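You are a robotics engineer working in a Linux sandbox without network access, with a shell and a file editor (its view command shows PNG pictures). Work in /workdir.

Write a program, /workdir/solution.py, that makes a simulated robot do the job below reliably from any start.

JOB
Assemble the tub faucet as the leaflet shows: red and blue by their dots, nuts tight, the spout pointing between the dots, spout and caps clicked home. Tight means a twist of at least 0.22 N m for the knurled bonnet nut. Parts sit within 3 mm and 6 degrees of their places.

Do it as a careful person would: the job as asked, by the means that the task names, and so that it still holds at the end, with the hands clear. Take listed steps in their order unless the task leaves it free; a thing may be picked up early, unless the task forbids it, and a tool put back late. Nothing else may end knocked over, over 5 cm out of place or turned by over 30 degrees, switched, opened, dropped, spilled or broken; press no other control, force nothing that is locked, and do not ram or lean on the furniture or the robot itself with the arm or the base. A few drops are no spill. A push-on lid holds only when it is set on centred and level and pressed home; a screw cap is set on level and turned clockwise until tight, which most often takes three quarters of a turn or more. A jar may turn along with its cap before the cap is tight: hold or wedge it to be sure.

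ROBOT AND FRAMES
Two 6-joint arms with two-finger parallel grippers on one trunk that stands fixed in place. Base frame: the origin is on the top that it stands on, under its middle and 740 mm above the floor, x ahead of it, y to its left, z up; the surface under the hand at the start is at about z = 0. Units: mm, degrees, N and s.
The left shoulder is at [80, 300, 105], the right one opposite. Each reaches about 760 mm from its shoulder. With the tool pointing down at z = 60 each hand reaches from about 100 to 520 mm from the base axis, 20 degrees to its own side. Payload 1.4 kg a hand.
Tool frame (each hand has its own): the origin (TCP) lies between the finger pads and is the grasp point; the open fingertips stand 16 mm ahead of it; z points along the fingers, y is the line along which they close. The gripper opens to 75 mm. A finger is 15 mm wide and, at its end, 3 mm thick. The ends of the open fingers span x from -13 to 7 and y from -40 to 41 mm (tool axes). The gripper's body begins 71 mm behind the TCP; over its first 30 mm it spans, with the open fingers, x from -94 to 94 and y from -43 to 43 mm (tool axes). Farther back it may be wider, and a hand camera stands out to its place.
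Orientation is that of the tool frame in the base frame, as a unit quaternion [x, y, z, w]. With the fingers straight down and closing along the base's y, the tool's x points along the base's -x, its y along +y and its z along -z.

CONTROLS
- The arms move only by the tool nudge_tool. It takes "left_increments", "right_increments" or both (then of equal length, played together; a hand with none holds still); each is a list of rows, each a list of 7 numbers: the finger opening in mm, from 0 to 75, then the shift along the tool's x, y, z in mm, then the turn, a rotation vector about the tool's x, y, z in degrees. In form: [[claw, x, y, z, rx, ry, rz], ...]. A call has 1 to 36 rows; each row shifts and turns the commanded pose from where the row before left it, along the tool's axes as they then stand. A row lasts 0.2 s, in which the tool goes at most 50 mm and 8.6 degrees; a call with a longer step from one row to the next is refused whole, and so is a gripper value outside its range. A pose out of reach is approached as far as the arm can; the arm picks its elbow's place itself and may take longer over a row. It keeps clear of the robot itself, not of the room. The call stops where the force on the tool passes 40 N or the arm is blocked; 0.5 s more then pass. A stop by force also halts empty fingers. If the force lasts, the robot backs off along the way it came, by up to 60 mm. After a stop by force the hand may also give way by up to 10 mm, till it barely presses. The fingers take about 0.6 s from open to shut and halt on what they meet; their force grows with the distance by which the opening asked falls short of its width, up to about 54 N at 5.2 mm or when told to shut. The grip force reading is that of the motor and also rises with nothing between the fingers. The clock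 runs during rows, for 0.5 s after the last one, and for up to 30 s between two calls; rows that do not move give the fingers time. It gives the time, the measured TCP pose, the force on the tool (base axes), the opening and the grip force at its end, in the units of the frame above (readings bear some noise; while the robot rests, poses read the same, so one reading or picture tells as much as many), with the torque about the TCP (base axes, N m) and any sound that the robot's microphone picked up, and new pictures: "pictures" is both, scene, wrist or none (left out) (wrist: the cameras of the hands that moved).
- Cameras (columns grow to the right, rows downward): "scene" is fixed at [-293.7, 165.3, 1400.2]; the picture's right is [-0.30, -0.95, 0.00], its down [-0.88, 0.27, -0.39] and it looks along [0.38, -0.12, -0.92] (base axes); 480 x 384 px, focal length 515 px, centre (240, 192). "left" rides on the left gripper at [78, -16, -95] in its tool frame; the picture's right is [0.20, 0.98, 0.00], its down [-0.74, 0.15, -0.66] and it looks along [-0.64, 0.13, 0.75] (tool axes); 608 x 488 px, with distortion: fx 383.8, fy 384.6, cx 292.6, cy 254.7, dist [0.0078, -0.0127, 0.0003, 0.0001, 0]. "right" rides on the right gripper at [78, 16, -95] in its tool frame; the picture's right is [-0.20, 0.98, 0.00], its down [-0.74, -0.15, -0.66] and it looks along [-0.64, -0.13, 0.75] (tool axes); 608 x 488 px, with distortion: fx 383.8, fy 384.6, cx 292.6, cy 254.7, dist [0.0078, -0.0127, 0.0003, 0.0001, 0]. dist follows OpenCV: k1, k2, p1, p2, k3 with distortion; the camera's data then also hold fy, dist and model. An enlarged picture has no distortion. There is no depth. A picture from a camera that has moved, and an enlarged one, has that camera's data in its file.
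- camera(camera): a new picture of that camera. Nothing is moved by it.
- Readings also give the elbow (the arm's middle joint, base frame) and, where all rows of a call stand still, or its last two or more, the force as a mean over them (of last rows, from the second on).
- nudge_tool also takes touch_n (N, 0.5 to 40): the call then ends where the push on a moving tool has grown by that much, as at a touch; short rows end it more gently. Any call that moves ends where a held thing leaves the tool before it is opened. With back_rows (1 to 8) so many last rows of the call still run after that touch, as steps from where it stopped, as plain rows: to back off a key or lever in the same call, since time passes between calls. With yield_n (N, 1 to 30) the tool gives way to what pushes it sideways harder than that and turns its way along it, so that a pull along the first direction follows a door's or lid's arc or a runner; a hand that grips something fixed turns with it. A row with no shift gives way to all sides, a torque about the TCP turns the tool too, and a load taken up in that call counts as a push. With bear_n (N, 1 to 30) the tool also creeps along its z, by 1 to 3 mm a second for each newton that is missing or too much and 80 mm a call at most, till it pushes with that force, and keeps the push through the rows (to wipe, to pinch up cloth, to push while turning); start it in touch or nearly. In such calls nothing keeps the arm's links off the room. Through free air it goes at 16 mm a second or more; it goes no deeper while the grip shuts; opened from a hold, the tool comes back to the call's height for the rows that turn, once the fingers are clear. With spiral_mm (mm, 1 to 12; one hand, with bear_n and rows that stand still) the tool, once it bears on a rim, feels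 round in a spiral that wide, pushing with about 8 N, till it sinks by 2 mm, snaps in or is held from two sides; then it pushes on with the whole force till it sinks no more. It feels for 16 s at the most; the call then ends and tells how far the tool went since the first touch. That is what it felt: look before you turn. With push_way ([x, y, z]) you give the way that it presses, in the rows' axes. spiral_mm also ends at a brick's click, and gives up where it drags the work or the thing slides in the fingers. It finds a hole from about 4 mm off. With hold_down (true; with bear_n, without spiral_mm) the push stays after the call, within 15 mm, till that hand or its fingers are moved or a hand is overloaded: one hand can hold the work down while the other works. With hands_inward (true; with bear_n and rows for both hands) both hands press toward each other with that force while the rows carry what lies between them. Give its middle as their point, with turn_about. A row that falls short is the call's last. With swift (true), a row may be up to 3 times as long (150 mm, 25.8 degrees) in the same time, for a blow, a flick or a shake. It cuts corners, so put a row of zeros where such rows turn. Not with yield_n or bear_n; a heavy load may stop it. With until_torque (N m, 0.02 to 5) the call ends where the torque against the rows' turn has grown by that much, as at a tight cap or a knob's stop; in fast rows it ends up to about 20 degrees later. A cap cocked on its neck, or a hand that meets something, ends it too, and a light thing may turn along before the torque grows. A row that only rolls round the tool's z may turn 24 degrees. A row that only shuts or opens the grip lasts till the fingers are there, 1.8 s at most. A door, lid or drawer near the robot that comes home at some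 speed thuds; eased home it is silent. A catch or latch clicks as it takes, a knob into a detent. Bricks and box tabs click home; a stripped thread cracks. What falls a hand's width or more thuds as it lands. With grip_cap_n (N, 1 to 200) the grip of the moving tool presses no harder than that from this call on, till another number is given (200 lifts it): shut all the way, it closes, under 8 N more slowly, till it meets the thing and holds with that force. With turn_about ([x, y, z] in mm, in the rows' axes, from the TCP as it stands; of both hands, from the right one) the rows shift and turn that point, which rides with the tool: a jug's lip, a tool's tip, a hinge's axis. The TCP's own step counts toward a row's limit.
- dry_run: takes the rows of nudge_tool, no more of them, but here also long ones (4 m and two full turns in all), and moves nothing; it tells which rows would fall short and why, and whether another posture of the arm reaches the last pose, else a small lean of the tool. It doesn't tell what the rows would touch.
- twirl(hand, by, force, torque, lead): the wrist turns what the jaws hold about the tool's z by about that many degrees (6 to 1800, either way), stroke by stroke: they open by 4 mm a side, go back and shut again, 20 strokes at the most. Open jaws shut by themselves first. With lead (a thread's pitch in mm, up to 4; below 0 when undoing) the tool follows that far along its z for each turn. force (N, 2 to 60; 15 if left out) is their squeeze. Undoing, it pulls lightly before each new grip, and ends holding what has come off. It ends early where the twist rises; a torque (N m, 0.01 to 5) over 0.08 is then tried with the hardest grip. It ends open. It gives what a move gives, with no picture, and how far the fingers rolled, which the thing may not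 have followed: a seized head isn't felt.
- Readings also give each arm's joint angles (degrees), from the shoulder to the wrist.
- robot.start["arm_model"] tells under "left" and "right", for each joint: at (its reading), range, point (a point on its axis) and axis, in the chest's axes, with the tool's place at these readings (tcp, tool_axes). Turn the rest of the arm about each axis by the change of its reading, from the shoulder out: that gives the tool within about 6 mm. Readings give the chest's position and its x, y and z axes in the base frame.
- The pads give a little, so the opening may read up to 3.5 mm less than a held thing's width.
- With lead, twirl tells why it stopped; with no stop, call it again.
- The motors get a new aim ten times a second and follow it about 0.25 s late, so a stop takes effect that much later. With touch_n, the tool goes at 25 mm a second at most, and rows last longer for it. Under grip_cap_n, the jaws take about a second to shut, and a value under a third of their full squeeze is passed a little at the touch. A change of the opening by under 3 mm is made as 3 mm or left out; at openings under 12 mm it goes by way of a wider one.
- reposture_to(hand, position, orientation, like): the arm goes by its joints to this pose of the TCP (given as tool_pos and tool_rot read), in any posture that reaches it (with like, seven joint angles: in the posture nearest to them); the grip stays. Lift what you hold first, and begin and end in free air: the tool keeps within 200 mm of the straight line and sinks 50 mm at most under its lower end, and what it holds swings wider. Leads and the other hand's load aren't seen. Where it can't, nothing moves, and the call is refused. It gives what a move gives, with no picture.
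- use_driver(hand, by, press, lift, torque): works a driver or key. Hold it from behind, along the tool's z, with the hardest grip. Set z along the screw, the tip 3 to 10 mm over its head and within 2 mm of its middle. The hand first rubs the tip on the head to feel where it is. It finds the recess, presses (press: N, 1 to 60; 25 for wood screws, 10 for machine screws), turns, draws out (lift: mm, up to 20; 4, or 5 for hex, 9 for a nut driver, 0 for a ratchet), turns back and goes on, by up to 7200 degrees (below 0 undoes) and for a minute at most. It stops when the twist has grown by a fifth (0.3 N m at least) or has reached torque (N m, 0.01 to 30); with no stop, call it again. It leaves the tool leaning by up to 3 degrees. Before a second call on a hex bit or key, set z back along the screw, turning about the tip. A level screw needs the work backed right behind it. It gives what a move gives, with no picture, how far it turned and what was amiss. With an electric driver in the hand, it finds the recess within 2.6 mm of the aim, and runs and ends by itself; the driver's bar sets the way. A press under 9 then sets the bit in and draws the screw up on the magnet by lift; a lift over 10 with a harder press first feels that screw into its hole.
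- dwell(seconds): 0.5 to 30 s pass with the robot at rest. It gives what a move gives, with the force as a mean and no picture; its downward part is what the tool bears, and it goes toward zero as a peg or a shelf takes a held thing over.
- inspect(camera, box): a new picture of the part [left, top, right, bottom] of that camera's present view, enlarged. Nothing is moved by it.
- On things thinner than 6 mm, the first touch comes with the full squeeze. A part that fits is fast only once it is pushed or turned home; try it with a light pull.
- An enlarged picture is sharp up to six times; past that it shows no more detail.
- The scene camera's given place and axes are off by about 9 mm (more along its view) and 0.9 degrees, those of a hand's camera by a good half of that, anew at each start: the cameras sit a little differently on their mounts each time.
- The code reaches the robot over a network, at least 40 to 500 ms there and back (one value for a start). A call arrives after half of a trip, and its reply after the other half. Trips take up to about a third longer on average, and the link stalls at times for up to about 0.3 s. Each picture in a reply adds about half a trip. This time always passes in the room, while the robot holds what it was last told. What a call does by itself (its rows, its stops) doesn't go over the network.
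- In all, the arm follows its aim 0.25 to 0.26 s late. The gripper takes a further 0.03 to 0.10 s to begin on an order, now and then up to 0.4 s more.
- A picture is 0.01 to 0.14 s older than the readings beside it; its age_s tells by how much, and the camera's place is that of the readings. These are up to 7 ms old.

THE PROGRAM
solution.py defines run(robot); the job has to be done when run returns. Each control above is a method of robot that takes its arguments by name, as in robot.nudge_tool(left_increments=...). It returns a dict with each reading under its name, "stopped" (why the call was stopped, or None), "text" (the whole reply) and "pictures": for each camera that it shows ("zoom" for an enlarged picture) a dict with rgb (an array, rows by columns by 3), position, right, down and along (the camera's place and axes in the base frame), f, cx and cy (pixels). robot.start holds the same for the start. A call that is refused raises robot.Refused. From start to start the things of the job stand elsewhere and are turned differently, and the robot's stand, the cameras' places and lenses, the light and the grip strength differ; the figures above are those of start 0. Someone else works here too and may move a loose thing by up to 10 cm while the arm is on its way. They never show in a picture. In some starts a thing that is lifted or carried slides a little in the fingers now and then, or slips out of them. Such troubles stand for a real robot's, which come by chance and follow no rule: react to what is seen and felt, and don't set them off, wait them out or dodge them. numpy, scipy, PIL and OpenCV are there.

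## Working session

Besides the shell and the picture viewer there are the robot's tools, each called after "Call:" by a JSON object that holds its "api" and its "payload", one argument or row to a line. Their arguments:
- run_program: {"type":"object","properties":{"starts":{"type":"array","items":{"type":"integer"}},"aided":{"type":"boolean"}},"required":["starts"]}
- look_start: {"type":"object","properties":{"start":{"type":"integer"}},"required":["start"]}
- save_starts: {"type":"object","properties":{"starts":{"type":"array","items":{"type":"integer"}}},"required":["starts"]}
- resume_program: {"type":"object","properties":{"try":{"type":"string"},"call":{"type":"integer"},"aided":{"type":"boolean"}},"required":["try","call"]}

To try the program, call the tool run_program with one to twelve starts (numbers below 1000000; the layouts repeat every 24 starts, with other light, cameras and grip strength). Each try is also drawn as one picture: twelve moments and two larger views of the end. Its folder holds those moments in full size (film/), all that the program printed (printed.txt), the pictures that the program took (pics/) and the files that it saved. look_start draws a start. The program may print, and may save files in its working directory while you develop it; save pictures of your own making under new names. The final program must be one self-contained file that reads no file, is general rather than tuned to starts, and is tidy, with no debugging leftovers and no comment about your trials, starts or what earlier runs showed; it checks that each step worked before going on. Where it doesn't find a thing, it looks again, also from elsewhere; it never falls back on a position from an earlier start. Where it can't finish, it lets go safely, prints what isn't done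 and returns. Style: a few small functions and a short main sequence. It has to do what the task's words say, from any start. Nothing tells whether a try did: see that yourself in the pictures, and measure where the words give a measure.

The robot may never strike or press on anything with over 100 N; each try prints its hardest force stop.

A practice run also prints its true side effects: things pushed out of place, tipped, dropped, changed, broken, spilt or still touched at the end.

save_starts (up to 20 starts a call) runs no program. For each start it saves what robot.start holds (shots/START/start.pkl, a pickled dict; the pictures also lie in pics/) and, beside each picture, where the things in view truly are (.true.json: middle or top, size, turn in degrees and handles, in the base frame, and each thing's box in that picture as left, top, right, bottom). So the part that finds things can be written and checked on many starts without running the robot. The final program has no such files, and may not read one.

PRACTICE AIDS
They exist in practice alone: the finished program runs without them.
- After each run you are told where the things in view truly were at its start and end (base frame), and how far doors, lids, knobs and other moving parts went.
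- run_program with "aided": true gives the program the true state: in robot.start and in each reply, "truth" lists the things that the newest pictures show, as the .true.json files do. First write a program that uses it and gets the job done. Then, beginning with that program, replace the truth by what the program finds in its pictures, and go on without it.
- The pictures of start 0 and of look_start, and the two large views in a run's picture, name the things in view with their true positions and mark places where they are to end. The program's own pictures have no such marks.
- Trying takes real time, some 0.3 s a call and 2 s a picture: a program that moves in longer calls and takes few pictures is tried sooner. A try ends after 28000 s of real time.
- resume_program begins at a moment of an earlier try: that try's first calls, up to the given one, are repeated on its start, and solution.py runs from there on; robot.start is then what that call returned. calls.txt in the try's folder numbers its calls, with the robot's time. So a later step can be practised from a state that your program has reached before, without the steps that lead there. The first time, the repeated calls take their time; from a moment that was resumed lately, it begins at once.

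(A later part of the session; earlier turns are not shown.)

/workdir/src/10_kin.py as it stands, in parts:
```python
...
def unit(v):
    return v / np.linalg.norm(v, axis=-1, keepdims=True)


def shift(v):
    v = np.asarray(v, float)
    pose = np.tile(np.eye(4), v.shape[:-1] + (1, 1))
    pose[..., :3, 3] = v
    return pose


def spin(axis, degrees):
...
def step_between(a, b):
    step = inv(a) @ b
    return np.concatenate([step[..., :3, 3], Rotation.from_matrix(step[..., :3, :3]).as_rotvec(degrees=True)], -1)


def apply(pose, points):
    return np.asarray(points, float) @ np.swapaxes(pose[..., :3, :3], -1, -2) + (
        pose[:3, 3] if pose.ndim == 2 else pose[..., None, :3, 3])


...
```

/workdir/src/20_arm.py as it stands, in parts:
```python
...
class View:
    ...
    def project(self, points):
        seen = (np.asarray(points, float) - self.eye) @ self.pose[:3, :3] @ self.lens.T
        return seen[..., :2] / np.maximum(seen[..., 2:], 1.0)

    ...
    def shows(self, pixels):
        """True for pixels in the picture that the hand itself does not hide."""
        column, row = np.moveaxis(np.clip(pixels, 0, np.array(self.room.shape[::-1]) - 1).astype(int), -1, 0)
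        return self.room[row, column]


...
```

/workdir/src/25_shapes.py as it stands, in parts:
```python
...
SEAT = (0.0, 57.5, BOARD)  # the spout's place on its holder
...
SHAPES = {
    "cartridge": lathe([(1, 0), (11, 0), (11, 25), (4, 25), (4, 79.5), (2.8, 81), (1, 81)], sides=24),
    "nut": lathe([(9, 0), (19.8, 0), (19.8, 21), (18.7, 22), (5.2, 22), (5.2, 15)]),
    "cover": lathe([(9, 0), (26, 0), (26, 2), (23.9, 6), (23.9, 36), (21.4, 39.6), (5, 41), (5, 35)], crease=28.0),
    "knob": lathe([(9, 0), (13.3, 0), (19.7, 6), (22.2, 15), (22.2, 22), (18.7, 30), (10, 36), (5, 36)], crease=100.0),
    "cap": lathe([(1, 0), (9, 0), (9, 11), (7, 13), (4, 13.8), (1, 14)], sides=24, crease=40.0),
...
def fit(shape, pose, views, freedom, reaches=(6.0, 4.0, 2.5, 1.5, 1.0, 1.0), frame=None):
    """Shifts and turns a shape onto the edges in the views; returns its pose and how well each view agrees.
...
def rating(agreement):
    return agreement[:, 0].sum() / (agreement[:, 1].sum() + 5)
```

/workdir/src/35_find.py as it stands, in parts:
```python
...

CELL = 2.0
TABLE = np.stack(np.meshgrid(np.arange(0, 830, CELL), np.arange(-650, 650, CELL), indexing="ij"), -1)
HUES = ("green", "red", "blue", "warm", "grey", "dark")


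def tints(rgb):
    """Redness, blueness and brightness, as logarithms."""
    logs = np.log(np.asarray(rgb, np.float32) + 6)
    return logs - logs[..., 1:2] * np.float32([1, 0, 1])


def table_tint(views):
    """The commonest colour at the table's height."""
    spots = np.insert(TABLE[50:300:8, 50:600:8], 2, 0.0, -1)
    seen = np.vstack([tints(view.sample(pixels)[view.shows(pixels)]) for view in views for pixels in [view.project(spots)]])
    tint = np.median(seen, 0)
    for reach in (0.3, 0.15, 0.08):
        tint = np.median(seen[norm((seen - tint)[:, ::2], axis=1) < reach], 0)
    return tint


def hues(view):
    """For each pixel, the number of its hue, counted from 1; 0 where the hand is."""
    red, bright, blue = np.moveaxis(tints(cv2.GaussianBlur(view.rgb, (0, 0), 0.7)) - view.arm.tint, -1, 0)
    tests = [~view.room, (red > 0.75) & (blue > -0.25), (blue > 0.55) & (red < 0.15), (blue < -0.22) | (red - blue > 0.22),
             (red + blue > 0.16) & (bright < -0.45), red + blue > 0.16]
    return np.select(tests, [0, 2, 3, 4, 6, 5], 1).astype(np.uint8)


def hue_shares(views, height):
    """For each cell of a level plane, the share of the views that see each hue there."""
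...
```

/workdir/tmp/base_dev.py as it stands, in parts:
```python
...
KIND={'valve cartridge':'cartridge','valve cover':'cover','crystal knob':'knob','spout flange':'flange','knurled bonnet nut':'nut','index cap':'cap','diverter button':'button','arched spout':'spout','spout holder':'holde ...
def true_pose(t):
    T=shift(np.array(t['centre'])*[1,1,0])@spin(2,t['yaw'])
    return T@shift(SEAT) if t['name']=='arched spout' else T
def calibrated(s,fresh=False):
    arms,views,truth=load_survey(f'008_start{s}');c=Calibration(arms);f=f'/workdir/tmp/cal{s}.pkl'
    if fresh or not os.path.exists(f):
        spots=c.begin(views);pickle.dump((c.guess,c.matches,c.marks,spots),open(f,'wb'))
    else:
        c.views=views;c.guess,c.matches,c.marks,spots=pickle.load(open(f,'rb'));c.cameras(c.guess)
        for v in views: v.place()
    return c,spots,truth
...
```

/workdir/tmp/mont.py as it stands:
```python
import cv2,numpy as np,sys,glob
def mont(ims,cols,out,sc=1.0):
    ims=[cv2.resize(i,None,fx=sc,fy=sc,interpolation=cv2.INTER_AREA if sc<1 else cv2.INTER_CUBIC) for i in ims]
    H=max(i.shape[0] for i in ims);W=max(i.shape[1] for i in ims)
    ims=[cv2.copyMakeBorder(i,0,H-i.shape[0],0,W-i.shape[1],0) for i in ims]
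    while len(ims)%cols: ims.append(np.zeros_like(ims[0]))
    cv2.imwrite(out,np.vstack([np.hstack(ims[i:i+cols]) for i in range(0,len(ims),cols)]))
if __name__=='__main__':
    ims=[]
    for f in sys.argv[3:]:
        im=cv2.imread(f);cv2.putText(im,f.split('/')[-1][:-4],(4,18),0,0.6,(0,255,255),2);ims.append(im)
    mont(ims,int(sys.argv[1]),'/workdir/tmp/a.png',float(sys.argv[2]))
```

View /workdir/tmp/a.png

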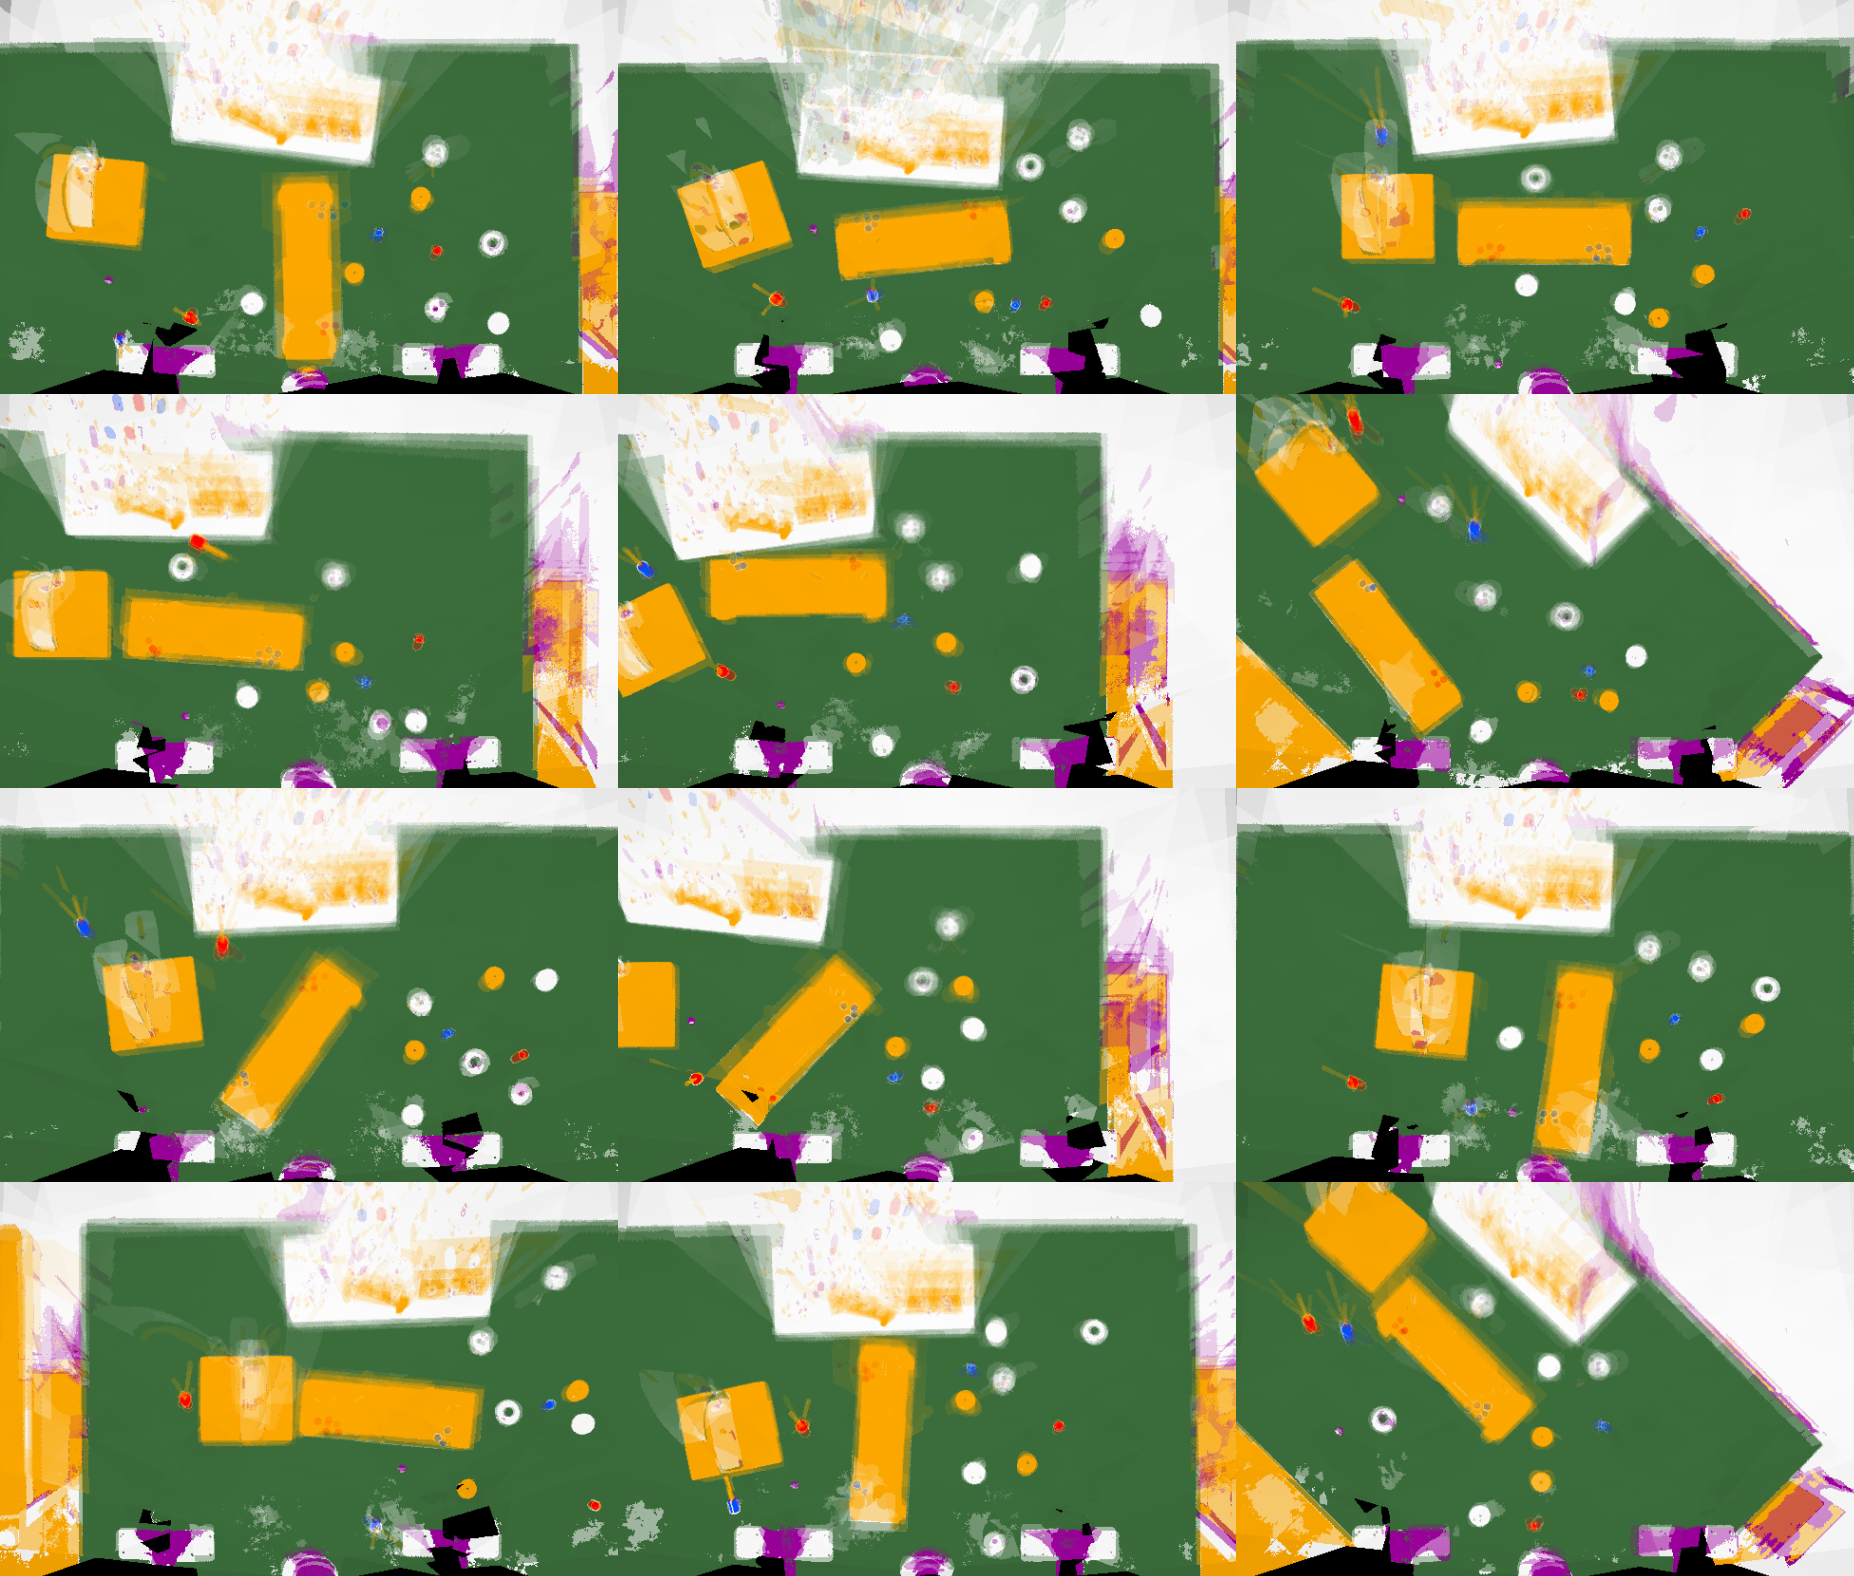

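```bash
cd /workdir && python3 - <<'E'
s=open('src/35_find.py').read()
s=s.replace("CELL = 2.0\nTABLE = np.stack(np.meshgrid(np.arange(0, 830, CELL), np.arange(-650, 650, CELL), indexing=\"ij\"), -1)","CELL = 3.0\nTABLE = np.stack(np.meshgrid(np.arange(-30, 900, CELL), np.arange(-810, 810, CELL), indexing=\"ij\"), -1)")
s=s.replace("TABLE[50:300:8, 50:600:8]","TABLE[40:200:6, 100:440:6]")
s=s.replace('''HUES = ("green", "red", "blue", "warm", "grey", "dark")
''','''HUES = ("green", "red", "blue", "warm", "grey", "dark")
CHROME = ("grey", "dark", "warm")
# For each round part: its radius, its height, the height at which it is looked for, and its hues.
KINDS = {"cartridge": (11, 81, 18, ()), "nut": (20, 22, 18, ("warm",)), "cover": (26, 41, 39, CHROME),
         "knob": (22.5, 36, 18, ("grey",)), "cap": (9, 14, 9, ()), "flange": (27, 11, 9, CHROME),
         "button": (8.5, 17, 9, ("dark",))}


class Thing:
    """A thing of the job; its pose is that of the middle of its underside."""

    def __init__(self, kind, colour=None):
        self.kind, self.colour, self.shape = kind, colour, SHAPES[kind]
        self.name = f"{colour} {kind}" if colour else kind
        self.pose, self.fitted = None, False
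        if kind in KINDS:
            self.radius, self.height, self.level, hues_of_kind = KINDS[kind]
            self.hues = hues_of_kind or (colour,)
''')
s+='''

def nearest_views(views, place, count=7):
    showing = [view for view in views if view.shows(view.project(place))]
    return sorted(showing, key=lambda view: norm(view.eye - place))[:count]


def hue_match(thing, pose, views):
    """The share of the part's surface that has the right hue in the views."""
    shape, right, seen = thing.shape[::3], 0, 3
    if thing.hues == CHROME:
        shape = shape[shape[:, 2] > thing.height - 4]
    allowed = np.tile(np.isin(("hand",) + HUES, thing.hues), (len(shape), 1))
    if thing.kind == "cartridge":
        allowed[shape[:, 2] > 26] = np.isin(("hand",) + HUES, "warm")
    for view in views:
        pixels = view.project(apply(pose, shape[:, :3]))
        facing = (unit(apply(inv(pose), view.eye) - shape[:, :3]) * shape[:, 9:12]).sum(1) > 0.3
        shown = np.flatnonzero(facing & view.shows(pixels))
        column, row = pixels[shown].round().astype(int).T
        right, seen = right + allowed[shown, view.hues[row, column]].sum(), seen + len(shown)
    return right / seen


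def peaks(score, count, least):
    spots = np.argwhere((score == ndimage.maximum_filter(score, 9)) & (score > least))
    return sorted(map(tuple, spots), key=lambda spot: -score[spot])[:count]


def contrast(inner, outer, inside, around):
    """How much of one map lies inside a stencil, times how much of another lies around it."""
    means = [cv2.filter2D(share, -1, np.float32(area / area.sum())) for share, area in ((inner, inside), (outer, around))]
    return means[0] * means[1]


def stencil(reach):
    steps = np.arange(-int(reach / CELL), int(reach / CELL) + 1) * CELL
    return np.stack(np.meshgrid(steps, steps, indexing="ij"), -1)


def lying(thing, place, heading):
    """The pose of a part on its side, with the middle of its thick end at this place."""
    return shift((*place[:2], thing.radius)) @ spin(2, heading) @ spin(1, 90) @ shift((0, 0, -min(thing.height, 25) / 2))


def settle(thing, pose, views, reaches=(6.0, 4.0, 2.5, 1.5, 1.0)):
    """Fits a thing that rests on the table; returns how well it fits, and its pose."""
    place = apply(pose, (0, 0, 10))
    turns = thing.kind not in KINDS or pose[2, 2] < 0.5
    pose, agreement = fit(thing.shape, pose, views, (6, 6, 0.8, 0, 0, 4 * turns), reaches, shift(place))
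    return rating(agreement) * (hue_match(thing, pose, views) if thing.kind in KINDS else 1), pose


def sightings(thing, shares, views, allowed):
    """The places where a round part may be, each as (how well it fits, pose)."""
    share = sum(shares[thing.level][hue] for hue in thing.hues)
    far = norm(stencil(thing.radius + 14), axis=-1)
    score = contrast(share, shares[thing.level]["green"] + 0.3 * (1 - share), far < thing.radius - 2, far > thing.radius + 3)
    found = []
    for spot in peaks(score * allowed, 7, 0.2):
        poses, near = [shift((*TABLE[spot], 0))], nearest_views(views, np.r_[TABLE[spot], thing.level])
        if thing.kind == "cartridge":
            sideways = [lying(thing, TABLE[spot], heading) for heading in range(0, 360, 8)]
            poses.append(max(sideways, key=lambda pose: hue_match(thing, pose, near[:4])))
        found += [settle(thing, pose, near) for pose in poses]
    return found


def find_board(thing, size, shares, views, allowed):
    """The pose of the plate or of the spout's holder: a warm rectangle with the table around it."""
    cells, found = stencil(norm(size) / 2 + 20), []
    for heading in range(0, 180, 5):
        beyond = (abs(cells @ spin(2, heading)[:2, :2]) - np.array(size) / 2).max(-1)
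        score = contrast(shares["warm"] * allowed, 1 - 0.7 * shares["warm"] * allowed - 0.3 * shares["grey"], beyond < 0, abs(beyond - 10) < 8)
        found.append((score.max(), heading, TABLE[np.unravel_index(score.argmax(), score.shape)]))
    _, heading, place = max(found, key=lambda entry: entry[0])
    near = nearest_views(views, np.r_[place, 30], 10)
    poses = [shift((*place, 0)) @ spin(2, heading + turn) for turn in range(0, 360, 180 if size[0] > 2 * size[1] else 90)]
    return [settle(thing, pose, near, (12, 9, 6, 4, 2.5, 1.5, 1.0)) for pose in poses]


def outside(pose, size, margin):
    return (abs((TABLE - pose[:2, 3]) @ pose[:2, :2]) - np.array(size) / 2).max(-1) > margin
'''
open('src/35_find.py','w').write(s)
s=open('src/25_shapes.py').read()
s=s.replace('''TONES =''','''SHAPES["holder"] = np.vstack([SHAPES["holder"], SHAPES["spout"] + np.r_[SEAT, np.zeros(11)]])
TONES =''')
open('src/25_shapes.py','w').write(s)
E
cat > tmp/t.py <<'E'
exec(open('/workdir/tmp/base_dev.py').read())
for s in map(int,sys.argv[1:]):
    c,spots,truth=calibrated(s);V=c.views;t0=time.time()
    for a in c.arms: a.tint=table_tint([v for v in V if v.arm is a])
    for v in V: v.hues=hues(v)
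    S={h:hue_shares(V,h) for h in(9,18,39,46)};allowed=np.ones(TABLE.shape[:2],bool);line=f'{s}: '
    for k,size,h in(('plate',(360,110),46),('holder',(190,175),18)):
        F=find_board(Thing(k),size,S[h],V,allowed);r,p=max(F,key=lambda f:f[0]);t=[t for t in truth if KIND.get(t['name'])==k][0]
        line+=f"{k} {np.array([f[0] for f in F])} err {step_between(true_pose(t),p)[[0,1,2,5]].round(1)} ";allowed&=outside(p,size,4)
    print(line);line='    '
    for k,col in[('cartridge','red'),('cartridge','blue'),('cap','red'),('cap','blue'),('nut',None),('cover',None),('knob',None),('flange',None),('button',None)]:
        F=sightings(Thing(k,col),S,V,allowed);good=[];bad=[0]
        for r,p in F:
            h=KINDS[k][1]/2;ok=any(KIND.get(t['name'])==k and norm(apply(p,(0,0,h))-t['centre'])<6 for t in truth)
            (good if ok else bad).append(round(float(r),2))
        line+=f'{k[:3]} {sorted(good)[::-1]}/{max(bad)} '
    print(line,round(time.time()-t0,1))
E
(python3 tmp/t.py 0 1 3 5 6 8 > tmp/o1 & python3 tmp/t.py 11 13 17 20 22 23 > tmp/o2; wait); cat tmp/o1 tmp/o2
```

```text
0: plate [0.42 0.32] err [ 0.   0.  -0.4 -0.7] holder [0.15 0.05 0.33 0.07] err [ 1.6 -0.4 -1.2  0.3] 
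    car [0.32]/0.13 car [0.21]/0.06 cap [0.46]/0.21 cap [0.48]/0.07 nut [0.44, 0.42]/0.04 cov [0.28, 0.17]/0.06 kno [0.29, 0.2]/0.26 fla [0.33]/0.05 but [0.12]/0.13  3.8
1: plate [0.48 0.32] err [-1.  -0.2 -0.5 -0.3] holder [0.22 0.06 0.38 0.06] err [ 0.5  0.7 -0.2 -0.3] 
    car [0.44]/0.09 car [0.28]/0.06 cap [0.41]/0.25 cap [0.44]/0.11 nut [0.53, 0.44]/0.05 cov [0.35, 0.28]/0.06 kno [0.28, 0.22]/0.15 fla [0.49]/0.06 but [0.29]/0.17  3.5
3: plate [0.35 0.53] err [-0.   1.5 -0.1  0.1] holder [0.16 0.05 0.37 0.07] err [-0.5  0.2  0.4  0.1] 
    car [0.36]/0.09 car [0.34]/0.06 cap [0.38]/0.21 cap [0.33]/0.2 nut [0.43, 0.43]/0.07 cov [0.31, 0.3]/0.06 kno [0.35, 0.29]/0.16 fla [0.49]/0.06 but [0.12]/0.16  4.4
5: plate [0.22 0.3 ] err [-3.  -0.  -0.2 -0.2] holder [0.11 0.07 0.2  0.1 ] err [-5.6 -0.3  0.9 -0.5] 
    car [0.14]/0.04 car [0.14]/0.11 cap [0.29]/0.13 cap [0.24]/0.15 nut [0.37, 0.35]/0.04 cov [0.23, 0.21]/0.06 kno [0.29, 0.26]/0.15 fla [0.34]/0.07 but [0.22]/0.24  4.6
6: plate [0.46 0.35] err [ 0.6 -0.3 -1.   0.6] holder [0.13 0.05 0.38 0.1 ] err [ 0.1 -0.7  0.5 -0.7] 
    car [0.42]/0.12 car [0.37]/0.05 cap [0.38]/0.2 cap [0.35]/0.26 nut [0.44, 0.44]/0.09 cov [0.29, 0.24]/0.12 kno [0.2, 0.19]/0.14 fla [0.37]/0.08 but [0.22]/0.13  3.8
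8: plate [0.37 0.29] err [ 1.9 -0.8 -0.5 -0.2] holder [0.08 0.16 0.08 0.13] err [20.8  2.6  0.8 -0. ] 
    car [0.38]/0.13 car [0.29]/0.08 cap [0.45]/0.16 cap [0.45]/0.18 nut [0.44, 0.43]/0.08 cov [0.26, 0.19]/0.05 kno [0.24, 0.2]/0.13 fla [0.44]/0.04 but [0.14]/0.11  3.6
11: plate [0.44 0.34] err [-1.6 -0.5  0.2  0.4] holder [0.16 0.06 0.32 0.08] err [-0.3  0.1  0.9 -0.5] 
    car [0.23]/0.1 car [0.26]/0.08 cap [0.4]/0.22 cap [0.21]/0.14 nut [0.45, 0.41]/0.05 cov [0.23, 0.18]/0.09 kno [0.33, 0.21]/0.19 fla [0.3]/0.08 but [0.15]/0.12  4.4
13: plate [0.24 0.31] err [-1.   1.9  1.3 -0.2] holder [0.12 0.05 0.29 0.09] err [-1.5  0.2  0.4 -0.3] 
    car [0.46]/0.05 car [0.22]/0.06 cap [0.34]/0.14 cap [0.39]/0.12 nut [0.46, 0.4]/0.05 cov [0.27, 0.25]/0.05 kno [0.34, 0.27]/0.11 fla [0.38]/0.07 but []/0.08  3.2
17: plate [0.49 0.34] err [-0.6 -1.1 -0.3 -0.3] holder [0.13 0.07 0.18 0.06] err [ 0.5 -0.8  0.2  1.3] 
    car [0.36]/0.17 car [0.19]/0.03 cap [0.45]/0.2 cap [0.4]/0.09 nut [0.42, 0.36]/0.05 cov [0.32, 0.28]/0.17 kno [0.28, 0.27]/0.23 fla [0.46]/0.06 but [0.19]/0.14  4.2
20: plate [0.27 0.36] err [1.4 2.2 0.5 0.8] holder [0.19 0.06 0.33 0.06] err [-0.4 -0.3  0.2  0.3] 
    car [0.37]/0.09 car [0.3]/0.05 cap [0.41]/0.23 cap [0.26]/0.15 nut [0.41, 0.41]/0.05 cov [0.3, 0.26]/0.1 kno [0.26, 0.22]/0.18 fla [0.25]/0.07 but [0.21]/0.1  4.4
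22: plate [0.32 0.43] err [ 0.8  0.1  0.  -0.2] holder [0.18 0.06 0.3  0.08] err [ 0.5 -1.8  0.5  0. ] 
    car [0.35]/0.13 car [0.2]/0.03 cap [0.17]/0.19 cap [0.46]/0.13 nut [0.52, 0.24]/0.05 cov [0.26, 0.24]/0.06 kno [0.26, 0.24]/0.14 fla [0.21]/0.06 but [0.12]/0.19  3.5Traceback (most recent call last):
  File "/workdir/tmp/t.py", line 8, in <module>
    F=find_board(Thing(k),size,S[h],V,allowed);r,p=max(F,key=lambda f:f[0]);t=[t for t in truth if KIND.get(t['name'])==k][0]
                                                                              ~~~~~~~~~~~~~~~~~~~~~~~~~~~~~~~~~~~~~~~~~~~~^^^
IndexError: list index out of range
```

```bash
cd /workdir && ls && wc -l src/*.py && cat build.py
```

```text
__pycache__
build.py
exp_close.py
exp_survey.py
lib0.py
pics
runs
shots
solution.py
src
start0
tmp
   11 src/00_head.py
   96 src/10_kin.py
  169 src/20_arm.py
  130 src/25_shapes.py
  114 src/30_survey.py
  143 src/35_find.py
  663 total
import sys,glob
# usage: build.py [extra files appended] ; dev header unless --final
final='--final' in sys.argv
files=sorted(glob.glob('/workdir/src/*.py'))+[a for a in sys.argv[1:] if not a.startswith('--')]
txt='\n\n'.join(open(f).read().rstrip('\n')+'\n' for f in files)
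open('/workdir/solution.py','w').write(txt)
compile(txt,'solution.py','exec');print(len(txt.splitlines()),'lines')
```

```bash
cd /workdir && cat src/00_head.py src/10_kin.py src/20_arm.py
```

```text
"""Assembles the tub faucet in the leaflet's order."""
import itertools

import cv2
import numpy as np
from numpy.linalg import inv, norm
from scipy import ndimage
from scipy.optimize import least_squares
from scipy.spatial.transform import Rotation

cv2.setNumThreads(1)
# ---------------------------------------------------------------- kinematics
# Joint angles are in degrees and count the same way on both arms. A pose is a 4 x 4 matrix.

UP = np.array([0.0, 0.0, 1.0])
BASE = {"left": np.array([60.0, 300.0, 0.0]), "right": np.array([60.0, -300.0, 0.0])}
MIRROR = {"left": np.array([-1, 1, 1, 1, -1, -1]), "right": np.ones(6)}
LINKS = ((2, (20, 0, 105)), (1, (0, 0, 264)), (1, (-60, 0, 245)), (1, (0, 0, 74)), (0, (0, 0, 0)), (2, (44, 0, 166.3)))
LOWEST = np.array([-148.0, -88, 2, -88, -88, -118])
HIGHEST = np.array([148.0, 118, 175, 88, 88, 118])


def unit(v):
    return v / np.linalg.norm(v, axis=-1, keepdims=True)


def shift(v):
    v = np.asarray(v, float)
    pose = np.tile(np.eye(4), v.shape[:-1] + (1, 1))
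    pose[..., :3, 3] = v
    return pose


def spin(axis, degrees):
    angle = np.radians(degrees)
    pose = np.tile(np.eye(4), np.shape(angle) + (1, 1))
    i, j = (axis + 1) % 3, (axis + 2) % 3
    pose[..., i, i] = pose[..., j, j] = np.cos(angle)
    pose[..., j, i] = np.sin(angle)
    pose[..., i, j] = -np.sin(angle)
    return pose


def twist(step):
    """The pose of a shift (mm) and a rotation vector (degrees)."""
    pose = shift(step[:3])
    pose[:3, :3] = Rotation.from_rotvec(step[3:], degrees=True).as_matrix()
    return pose


def step_between(a, b):
    step = inv(a) @ b
    return np.concatenate([step[..., :3, 3], Rotation.from_matrix(step[..., :3, :3]).as_rotvec(degrees=True)], -1)


def apply(pose, points):
    return np.asarray(points, float) @ np.swapaxes(pose[..., :3, :3], -1, -2) + (
        pose[:3, 3] if pose.ndim == 2 else pose[..., None, :3, 3])


def chain(hand, q):
    """The frames at the six joints and at the TCP."""
    frames = [shift(BASE[hand]) + np.zeros(np.shape(q)[:-1] + (4, 4))]
    for k, (axis, link) in enumerate(LINKS):
        frames.append(frames[-1] @ spin(axis, q[..., k]) @ shift(link))
    return frames


def forward(hand, q):
    return chain(hand, q)[-1]


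def jacobian(hand, q, point):
    """How a point on the hand shifts (mm) and the hand turns (radians) for each radian of each joint."""
    frames = chain(hand, q)
    axes = np.array([frame[:3, axis] for frame, (axis, _) in zip(frames, LINKS)])
    return np.vstack([np.cross(axes, point - np.array(frames)[:6, :3, 3]).T, axes.T])


def backward(hand, pose):
    """The joint angles that give a TCP pose; NaN beyond the arm's length."""
    wrist = (pose @ shift(-np.array(LINKS[5][1])))[..., :3, 3] - BASE[hand]
    swing = np.degrees(np.arctan2(wrist[..., 1], wrist[..., 0]))
    turned = spin(2, -swing) @ pose
    slope = np.arctan2(turned[..., 0, 2], turned[..., 2, 2]) % (2 * np.pi)
    out = np.hypot(wrist[..., 0], wrist[..., 1]) - 20 - 74 * np.sin(slope)
    high = wrist[..., 2] - 105 - 74 * np.cos(slope)
    upper, fore = 264.0, np.hypot(60, 245)
    cosine = (out ** 2 + high ** 2 - upper ** 2 - fore ** 2) / (2 * upper * fore)
    bend = np.arccos(np.where(abs(cosine) <= 1, cosine, np.nan))
    shoulder = np.arctan2(out, high) - np.arctan2(fore * np.sin(bend), upper + fore * np.cos(bend))
    elbow = bend + np.arctan2(60, 245)
    rest = [shoulder, elbow, slope - shoulder - elbow, -np.arcsin(np.clip(turned[..., 1, 2], -1, 1)),
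            np.arctan2(turned[..., 1, 0], turned[..., 1, 1])]
    return np.stack([swing] + [np.degrees(a) for a in rest], -1)


def slack(q):
    """Degrees left to the nearest joint limit; the elbow keeps further off its stretched posture."""
    room = np.minimum(q - LOWEST - [0, 0, 20, 0, 0, 0], HIGHEST - q).min(-1)
    return np.nan_to_num(room, nan=-99.0)


def picture_pose(picture):
    pose = shift(picture["position"])
    pose[:3, :3] = Rotation.from_matrix(np.array([picture[k] for k in ("right", "down", "along")]).T).as_matrix()
    return pose
# ---------------------------------------------------------------- the arms

FRICTION = np.array([0.45, 0.65, 1.0, 1.15, 1.1, 1.0])  # degrees by which a moving joint trails its aim
PLAY = np.array([0.165, 0.04, 0.03, 0.065, 0.07, 0.1])  # degrees by which a link trails its motor
FLEX = np.array([0.0, 0.05, 0.05, 0.3, 0.68, 0.45])  # degrees that a link gives for each N m
WEIGHTS = ((2, 14.4, (0, 0, -132)), (3, 9.6, (10, 0, -125)), (4, 8.5, (0, 0, -5)), (6, 8.8, (-39, 0, -76)))
FINGER = ((7, 0, 16), (7, 3, 16), (-3, 0, 16), (-3, 3, 16), (-45, 0, -30), (-45, 16, -30), (7, 0, -60), (7, 30, -55), (-45, 30, -55))
MIDDLE = {"left": np.array([340.0, 285, 100]), "right": np.array([340.0, -285, 100])}
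WORKSPACE = np.array(list(itertools.product((-80.0, 80), (-120, 120), (-50, 50))))
PER_CALL = 36


class Trouble(Exception):
    """A step did not work out."""


def gravity_torque(hand, q):
    frames, torque = chain(hand, q), np.zeros(np.shape(q))
    for link, weight, place in WEIGHTS:
        middle = (frames[link] @ shift(place))[..., :3, 3]
        for k in range(1, link):
            axis, lever = frames[k][..., :3, LINKS[k][0]], middle - frames[k][..., :3, 3]
            torque[..., k] -= weight / 1000 * (axis[..., 0] * lever[..., 1] - axis[..., 1] * lever[..., 0])
    return torque


class Arm:
    """One arm: its readings, its last aim, and how its hand and camera truly lie."""

    def __init__(self, robot, hand):
        self.robot, self.hand = robot, hand
        self.opening, self.held, self.other = 75.0, None, None
        self.note(robot.start)
        self.aim = self.q
        self.given_mount = inv(forward(hand, self.q)) @ picture_pose(robot.start["pictures"][hand])
        self.adjust(np.zeros(17))

    def note(self, reply):
        self.reply = reply
        place = np.array(reply[self.hand + "_tool_pos"], float)
        pose = shift(place)
        pose[:3, :3] = Rotation.from_quat(reply[self.hand + "_tool_rot"]).as_matrix()
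        q = (np.delete(reply[self.hand + "_joint angles"], 2) - [0, 0, 0, 0, 90, 0]) * MIRROR[self.hand]
        now = forward(self.hand, q)
        miss = np.r_[place - now[:3, 3], Rotation.from_matrix(pose[:3, :3] @ now[:3, :3].T).as_rotvec()]
        trust = np.array([15.0, 15, 15, 1300, 1300, 1300])
        slopes = np.radians(jacobian(self.hand, q, place)) * trust[:, None]
        self.q = q + np.linalg.solve(slopes.T @ slopes + 30 ** 2 * np.eye(6), slopes.T @ (miss * trust))
        self.width = reply[self.hand + "_width"]

    def adjust(self, values):
        """Takes offsets of five joints, of the camera's mount and of the footing.

        The readings are set up to be right on the whole, which gives most of the footing."""
        self.offsets = np.r_[0, values[:5]]
        self.mount = shift(values[5:8]) @ self.given_mount @ twist(np.r_[0, 0, 0, values[8:11]])
        q = backward(self.hand, shift(MIDDLE[self.hand] + WORKSPACE) @ spin(1, 180))
        true = forward(self.hand, q + self.offsets + FLEX * gravity_torque(self.hand, q))[:, :3, 3]
        turn = Rotation.align_vectors(WORKSPACE, true - true.mean(0))[0].as_rotvec(degrees=True)
        self.footing = shift(MIDDLE[self.hand]) @ twist(values[11:] + np.r_[0, 0, 0, turn]) @ shift(-true.mean(0))

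    def bent(self, q):
        """The readings q of this moment, with the joints' play and the links' sag."""
        return q + FLEX * gravity_torque(self.hand, q) - PLAY * np.clip((self.aim - q) / 0.3, -1, 1)

    def pose_at(self, angles):
        return self.footing @ forward(self.hand, angles + self.offsets)

    def tcp(self):
        return self.pose_at(self.bent(self.q))

    def joints_for(self, pose):
        """The readings at which the TCP truly has this pose (or these poses)."""
        q = backward(self.hand, inv(self.footing) @ pose) - self.offsets
        return q - FLEX * gravity_torque(self.hand, q)

    def rows(self, path):
        poses = forward(self.hand, np.array([self.aim] + list(path)))
        return [[float(self.opening)] + step.tolist() for step in step_between(poses[:-1], poses[1:])]

    def count(self, start, end, speed=1.0):
        """How many rows the way between two postures takes."""
        poses = forward(self.hand, np.linspace(start, end, 9))
        steps = step_between(poses[:-1], poses[1:])
        longest = max(norm(steps[:, :3], axis=1).max() / 48, norm(steps[:, 3:], axis=1).max() / 8.3)
        return max(1, int(np.ceil(8 * longest / speed)))

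    def through(self, postures, speed=1.0):
        path, start = [], self.aim
        for end in postures:
            path += list(np.linspace(start, end, self.count(start, end, speed) + 1)[1:])
            start = end
        return path

    def resync(self, q=None):
        """Gives the arm an absolute aim, so that later rows start from a known one."""
        q = self.q if q is None else q
        pose = forward(self.hand, q)
        self.note(self.robot.reposture_to(hand=self.hand, position=pose[:3, 3].tolist(),
                                          orientation=Rotation.from_matrix(pose[:3, :3]).as_quat().tolist()))
        self.aim = q

    def view(self, picture):
        """A picture of this hand's camera, with the place where the camera truly was."""
        q = backward(self.hand, picture_pose(picture) @ inv(self.given_mount))
        return View(picture, self, self.bent(q))


def play(paths, **options):
    """Plays equally long joint paths of one or both arms; returns the last reply."""
    length = len(next(iter(paths.values())))
    for first in range(0, length, PER_CALL):
        parts = {arm: path[first:first + PER_CALL] for arm, path in paths.items()}
        rows = {arm.hand + "_increments": arm.rows(part) for arm, part in parts.items()}
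        reply = next(iter(paths)).robot.nudge_tool(**rows, **(options if first + PER_CALL >= length else {}))
        for arm, part in parts.items():
            arm.aim = part[-1]
            arm.note(reply)
        if reply["stopped"]:
            raise Trouble("a move was stopped: " + str(reply["stopped"]))
    return reply


class View:
    """A picture without distortion, and its camera."""

    def __init__(self, picture, arm, bent):
        self.arm, self.bent = arm, bent
        self.lens = np.array([[picture["f"], 0, picture["cx"] - 0.5],
                              [0, picture.get("fy", picture["f"]), picture["cy"] - 0.5], [0, 0, 1]])
        self.rgb = np.ascontiguousarray(picture["rgb"], np.uint8)
        if "dist" in picture:
            self.rgb = cv2.undistort(self.rgb, self.lens, np.array(picture["dist"], float))
        self.width = arm.width
        self.place()

    def place(self):
        self.tcp = self.arm.pose_at(self.bent)
        self.pose = self.tcp @ self.arm.mount
        self.eye = self.pose[:3, 3]
        self.room = hand_mask(self)

    def project(self, points):
        seen = (np.asarray(points, float) - self.eye) @ self.pose[:3, :3] @ self.lens.T
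        return seen[..., :2] / np.maximum(seen[..., 2:], 1.0)

    def rays(self, pixels):
        return unit(np.insert(np.asarray(pixels, float), 2, 1.0, -1) @ inv(self.lens).T @ self.pose[:3, :3].T)

    def on_level(self, pixels, z):
        rays = self.rays(pixels)
        return self.eye + rays * (z - self.eye[2]) / np.minimum(rays[..., 2:], -1e-3)

    def sample(self, pixels):
        return cv2.remap(self.rgb, np.asarray(pixels, np.float32), None, cv2.INTER_LINEAR).astype(np.float32)

    def shows(self, pixels):
        """True for pixels in the picture that the hand itself does not hide."""
        column, row = np.moveaxis(np.clip(pixels, 0, np.array(self.room.shape[::-1]) - 1).astype(int), -1, 0)
        return self.room[row, column]


def hand_mask(view, margin=5):
    mask = np.pad(np.ones(np.array(view.rgb.shape[:2]) - 2, np.uint8), 1)
    finger = np.array(FINGER) + [0, view.width / 2, 0]
    for corners in (finger, finger * [1, -1, 1], list(itertools.product((-94, 7), (-50, 50), (-62, -80)))):
        pixels = view.project(apply(view.tcp, corners))
        cv2.fillConvexPoly(mask, cv2.convexHull(pixels.round().astype(np.int32)), 0)
    return cv2.erode(mask, np.ones((2 * margin + 1,) * 2, np.uint8)) > 0
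```

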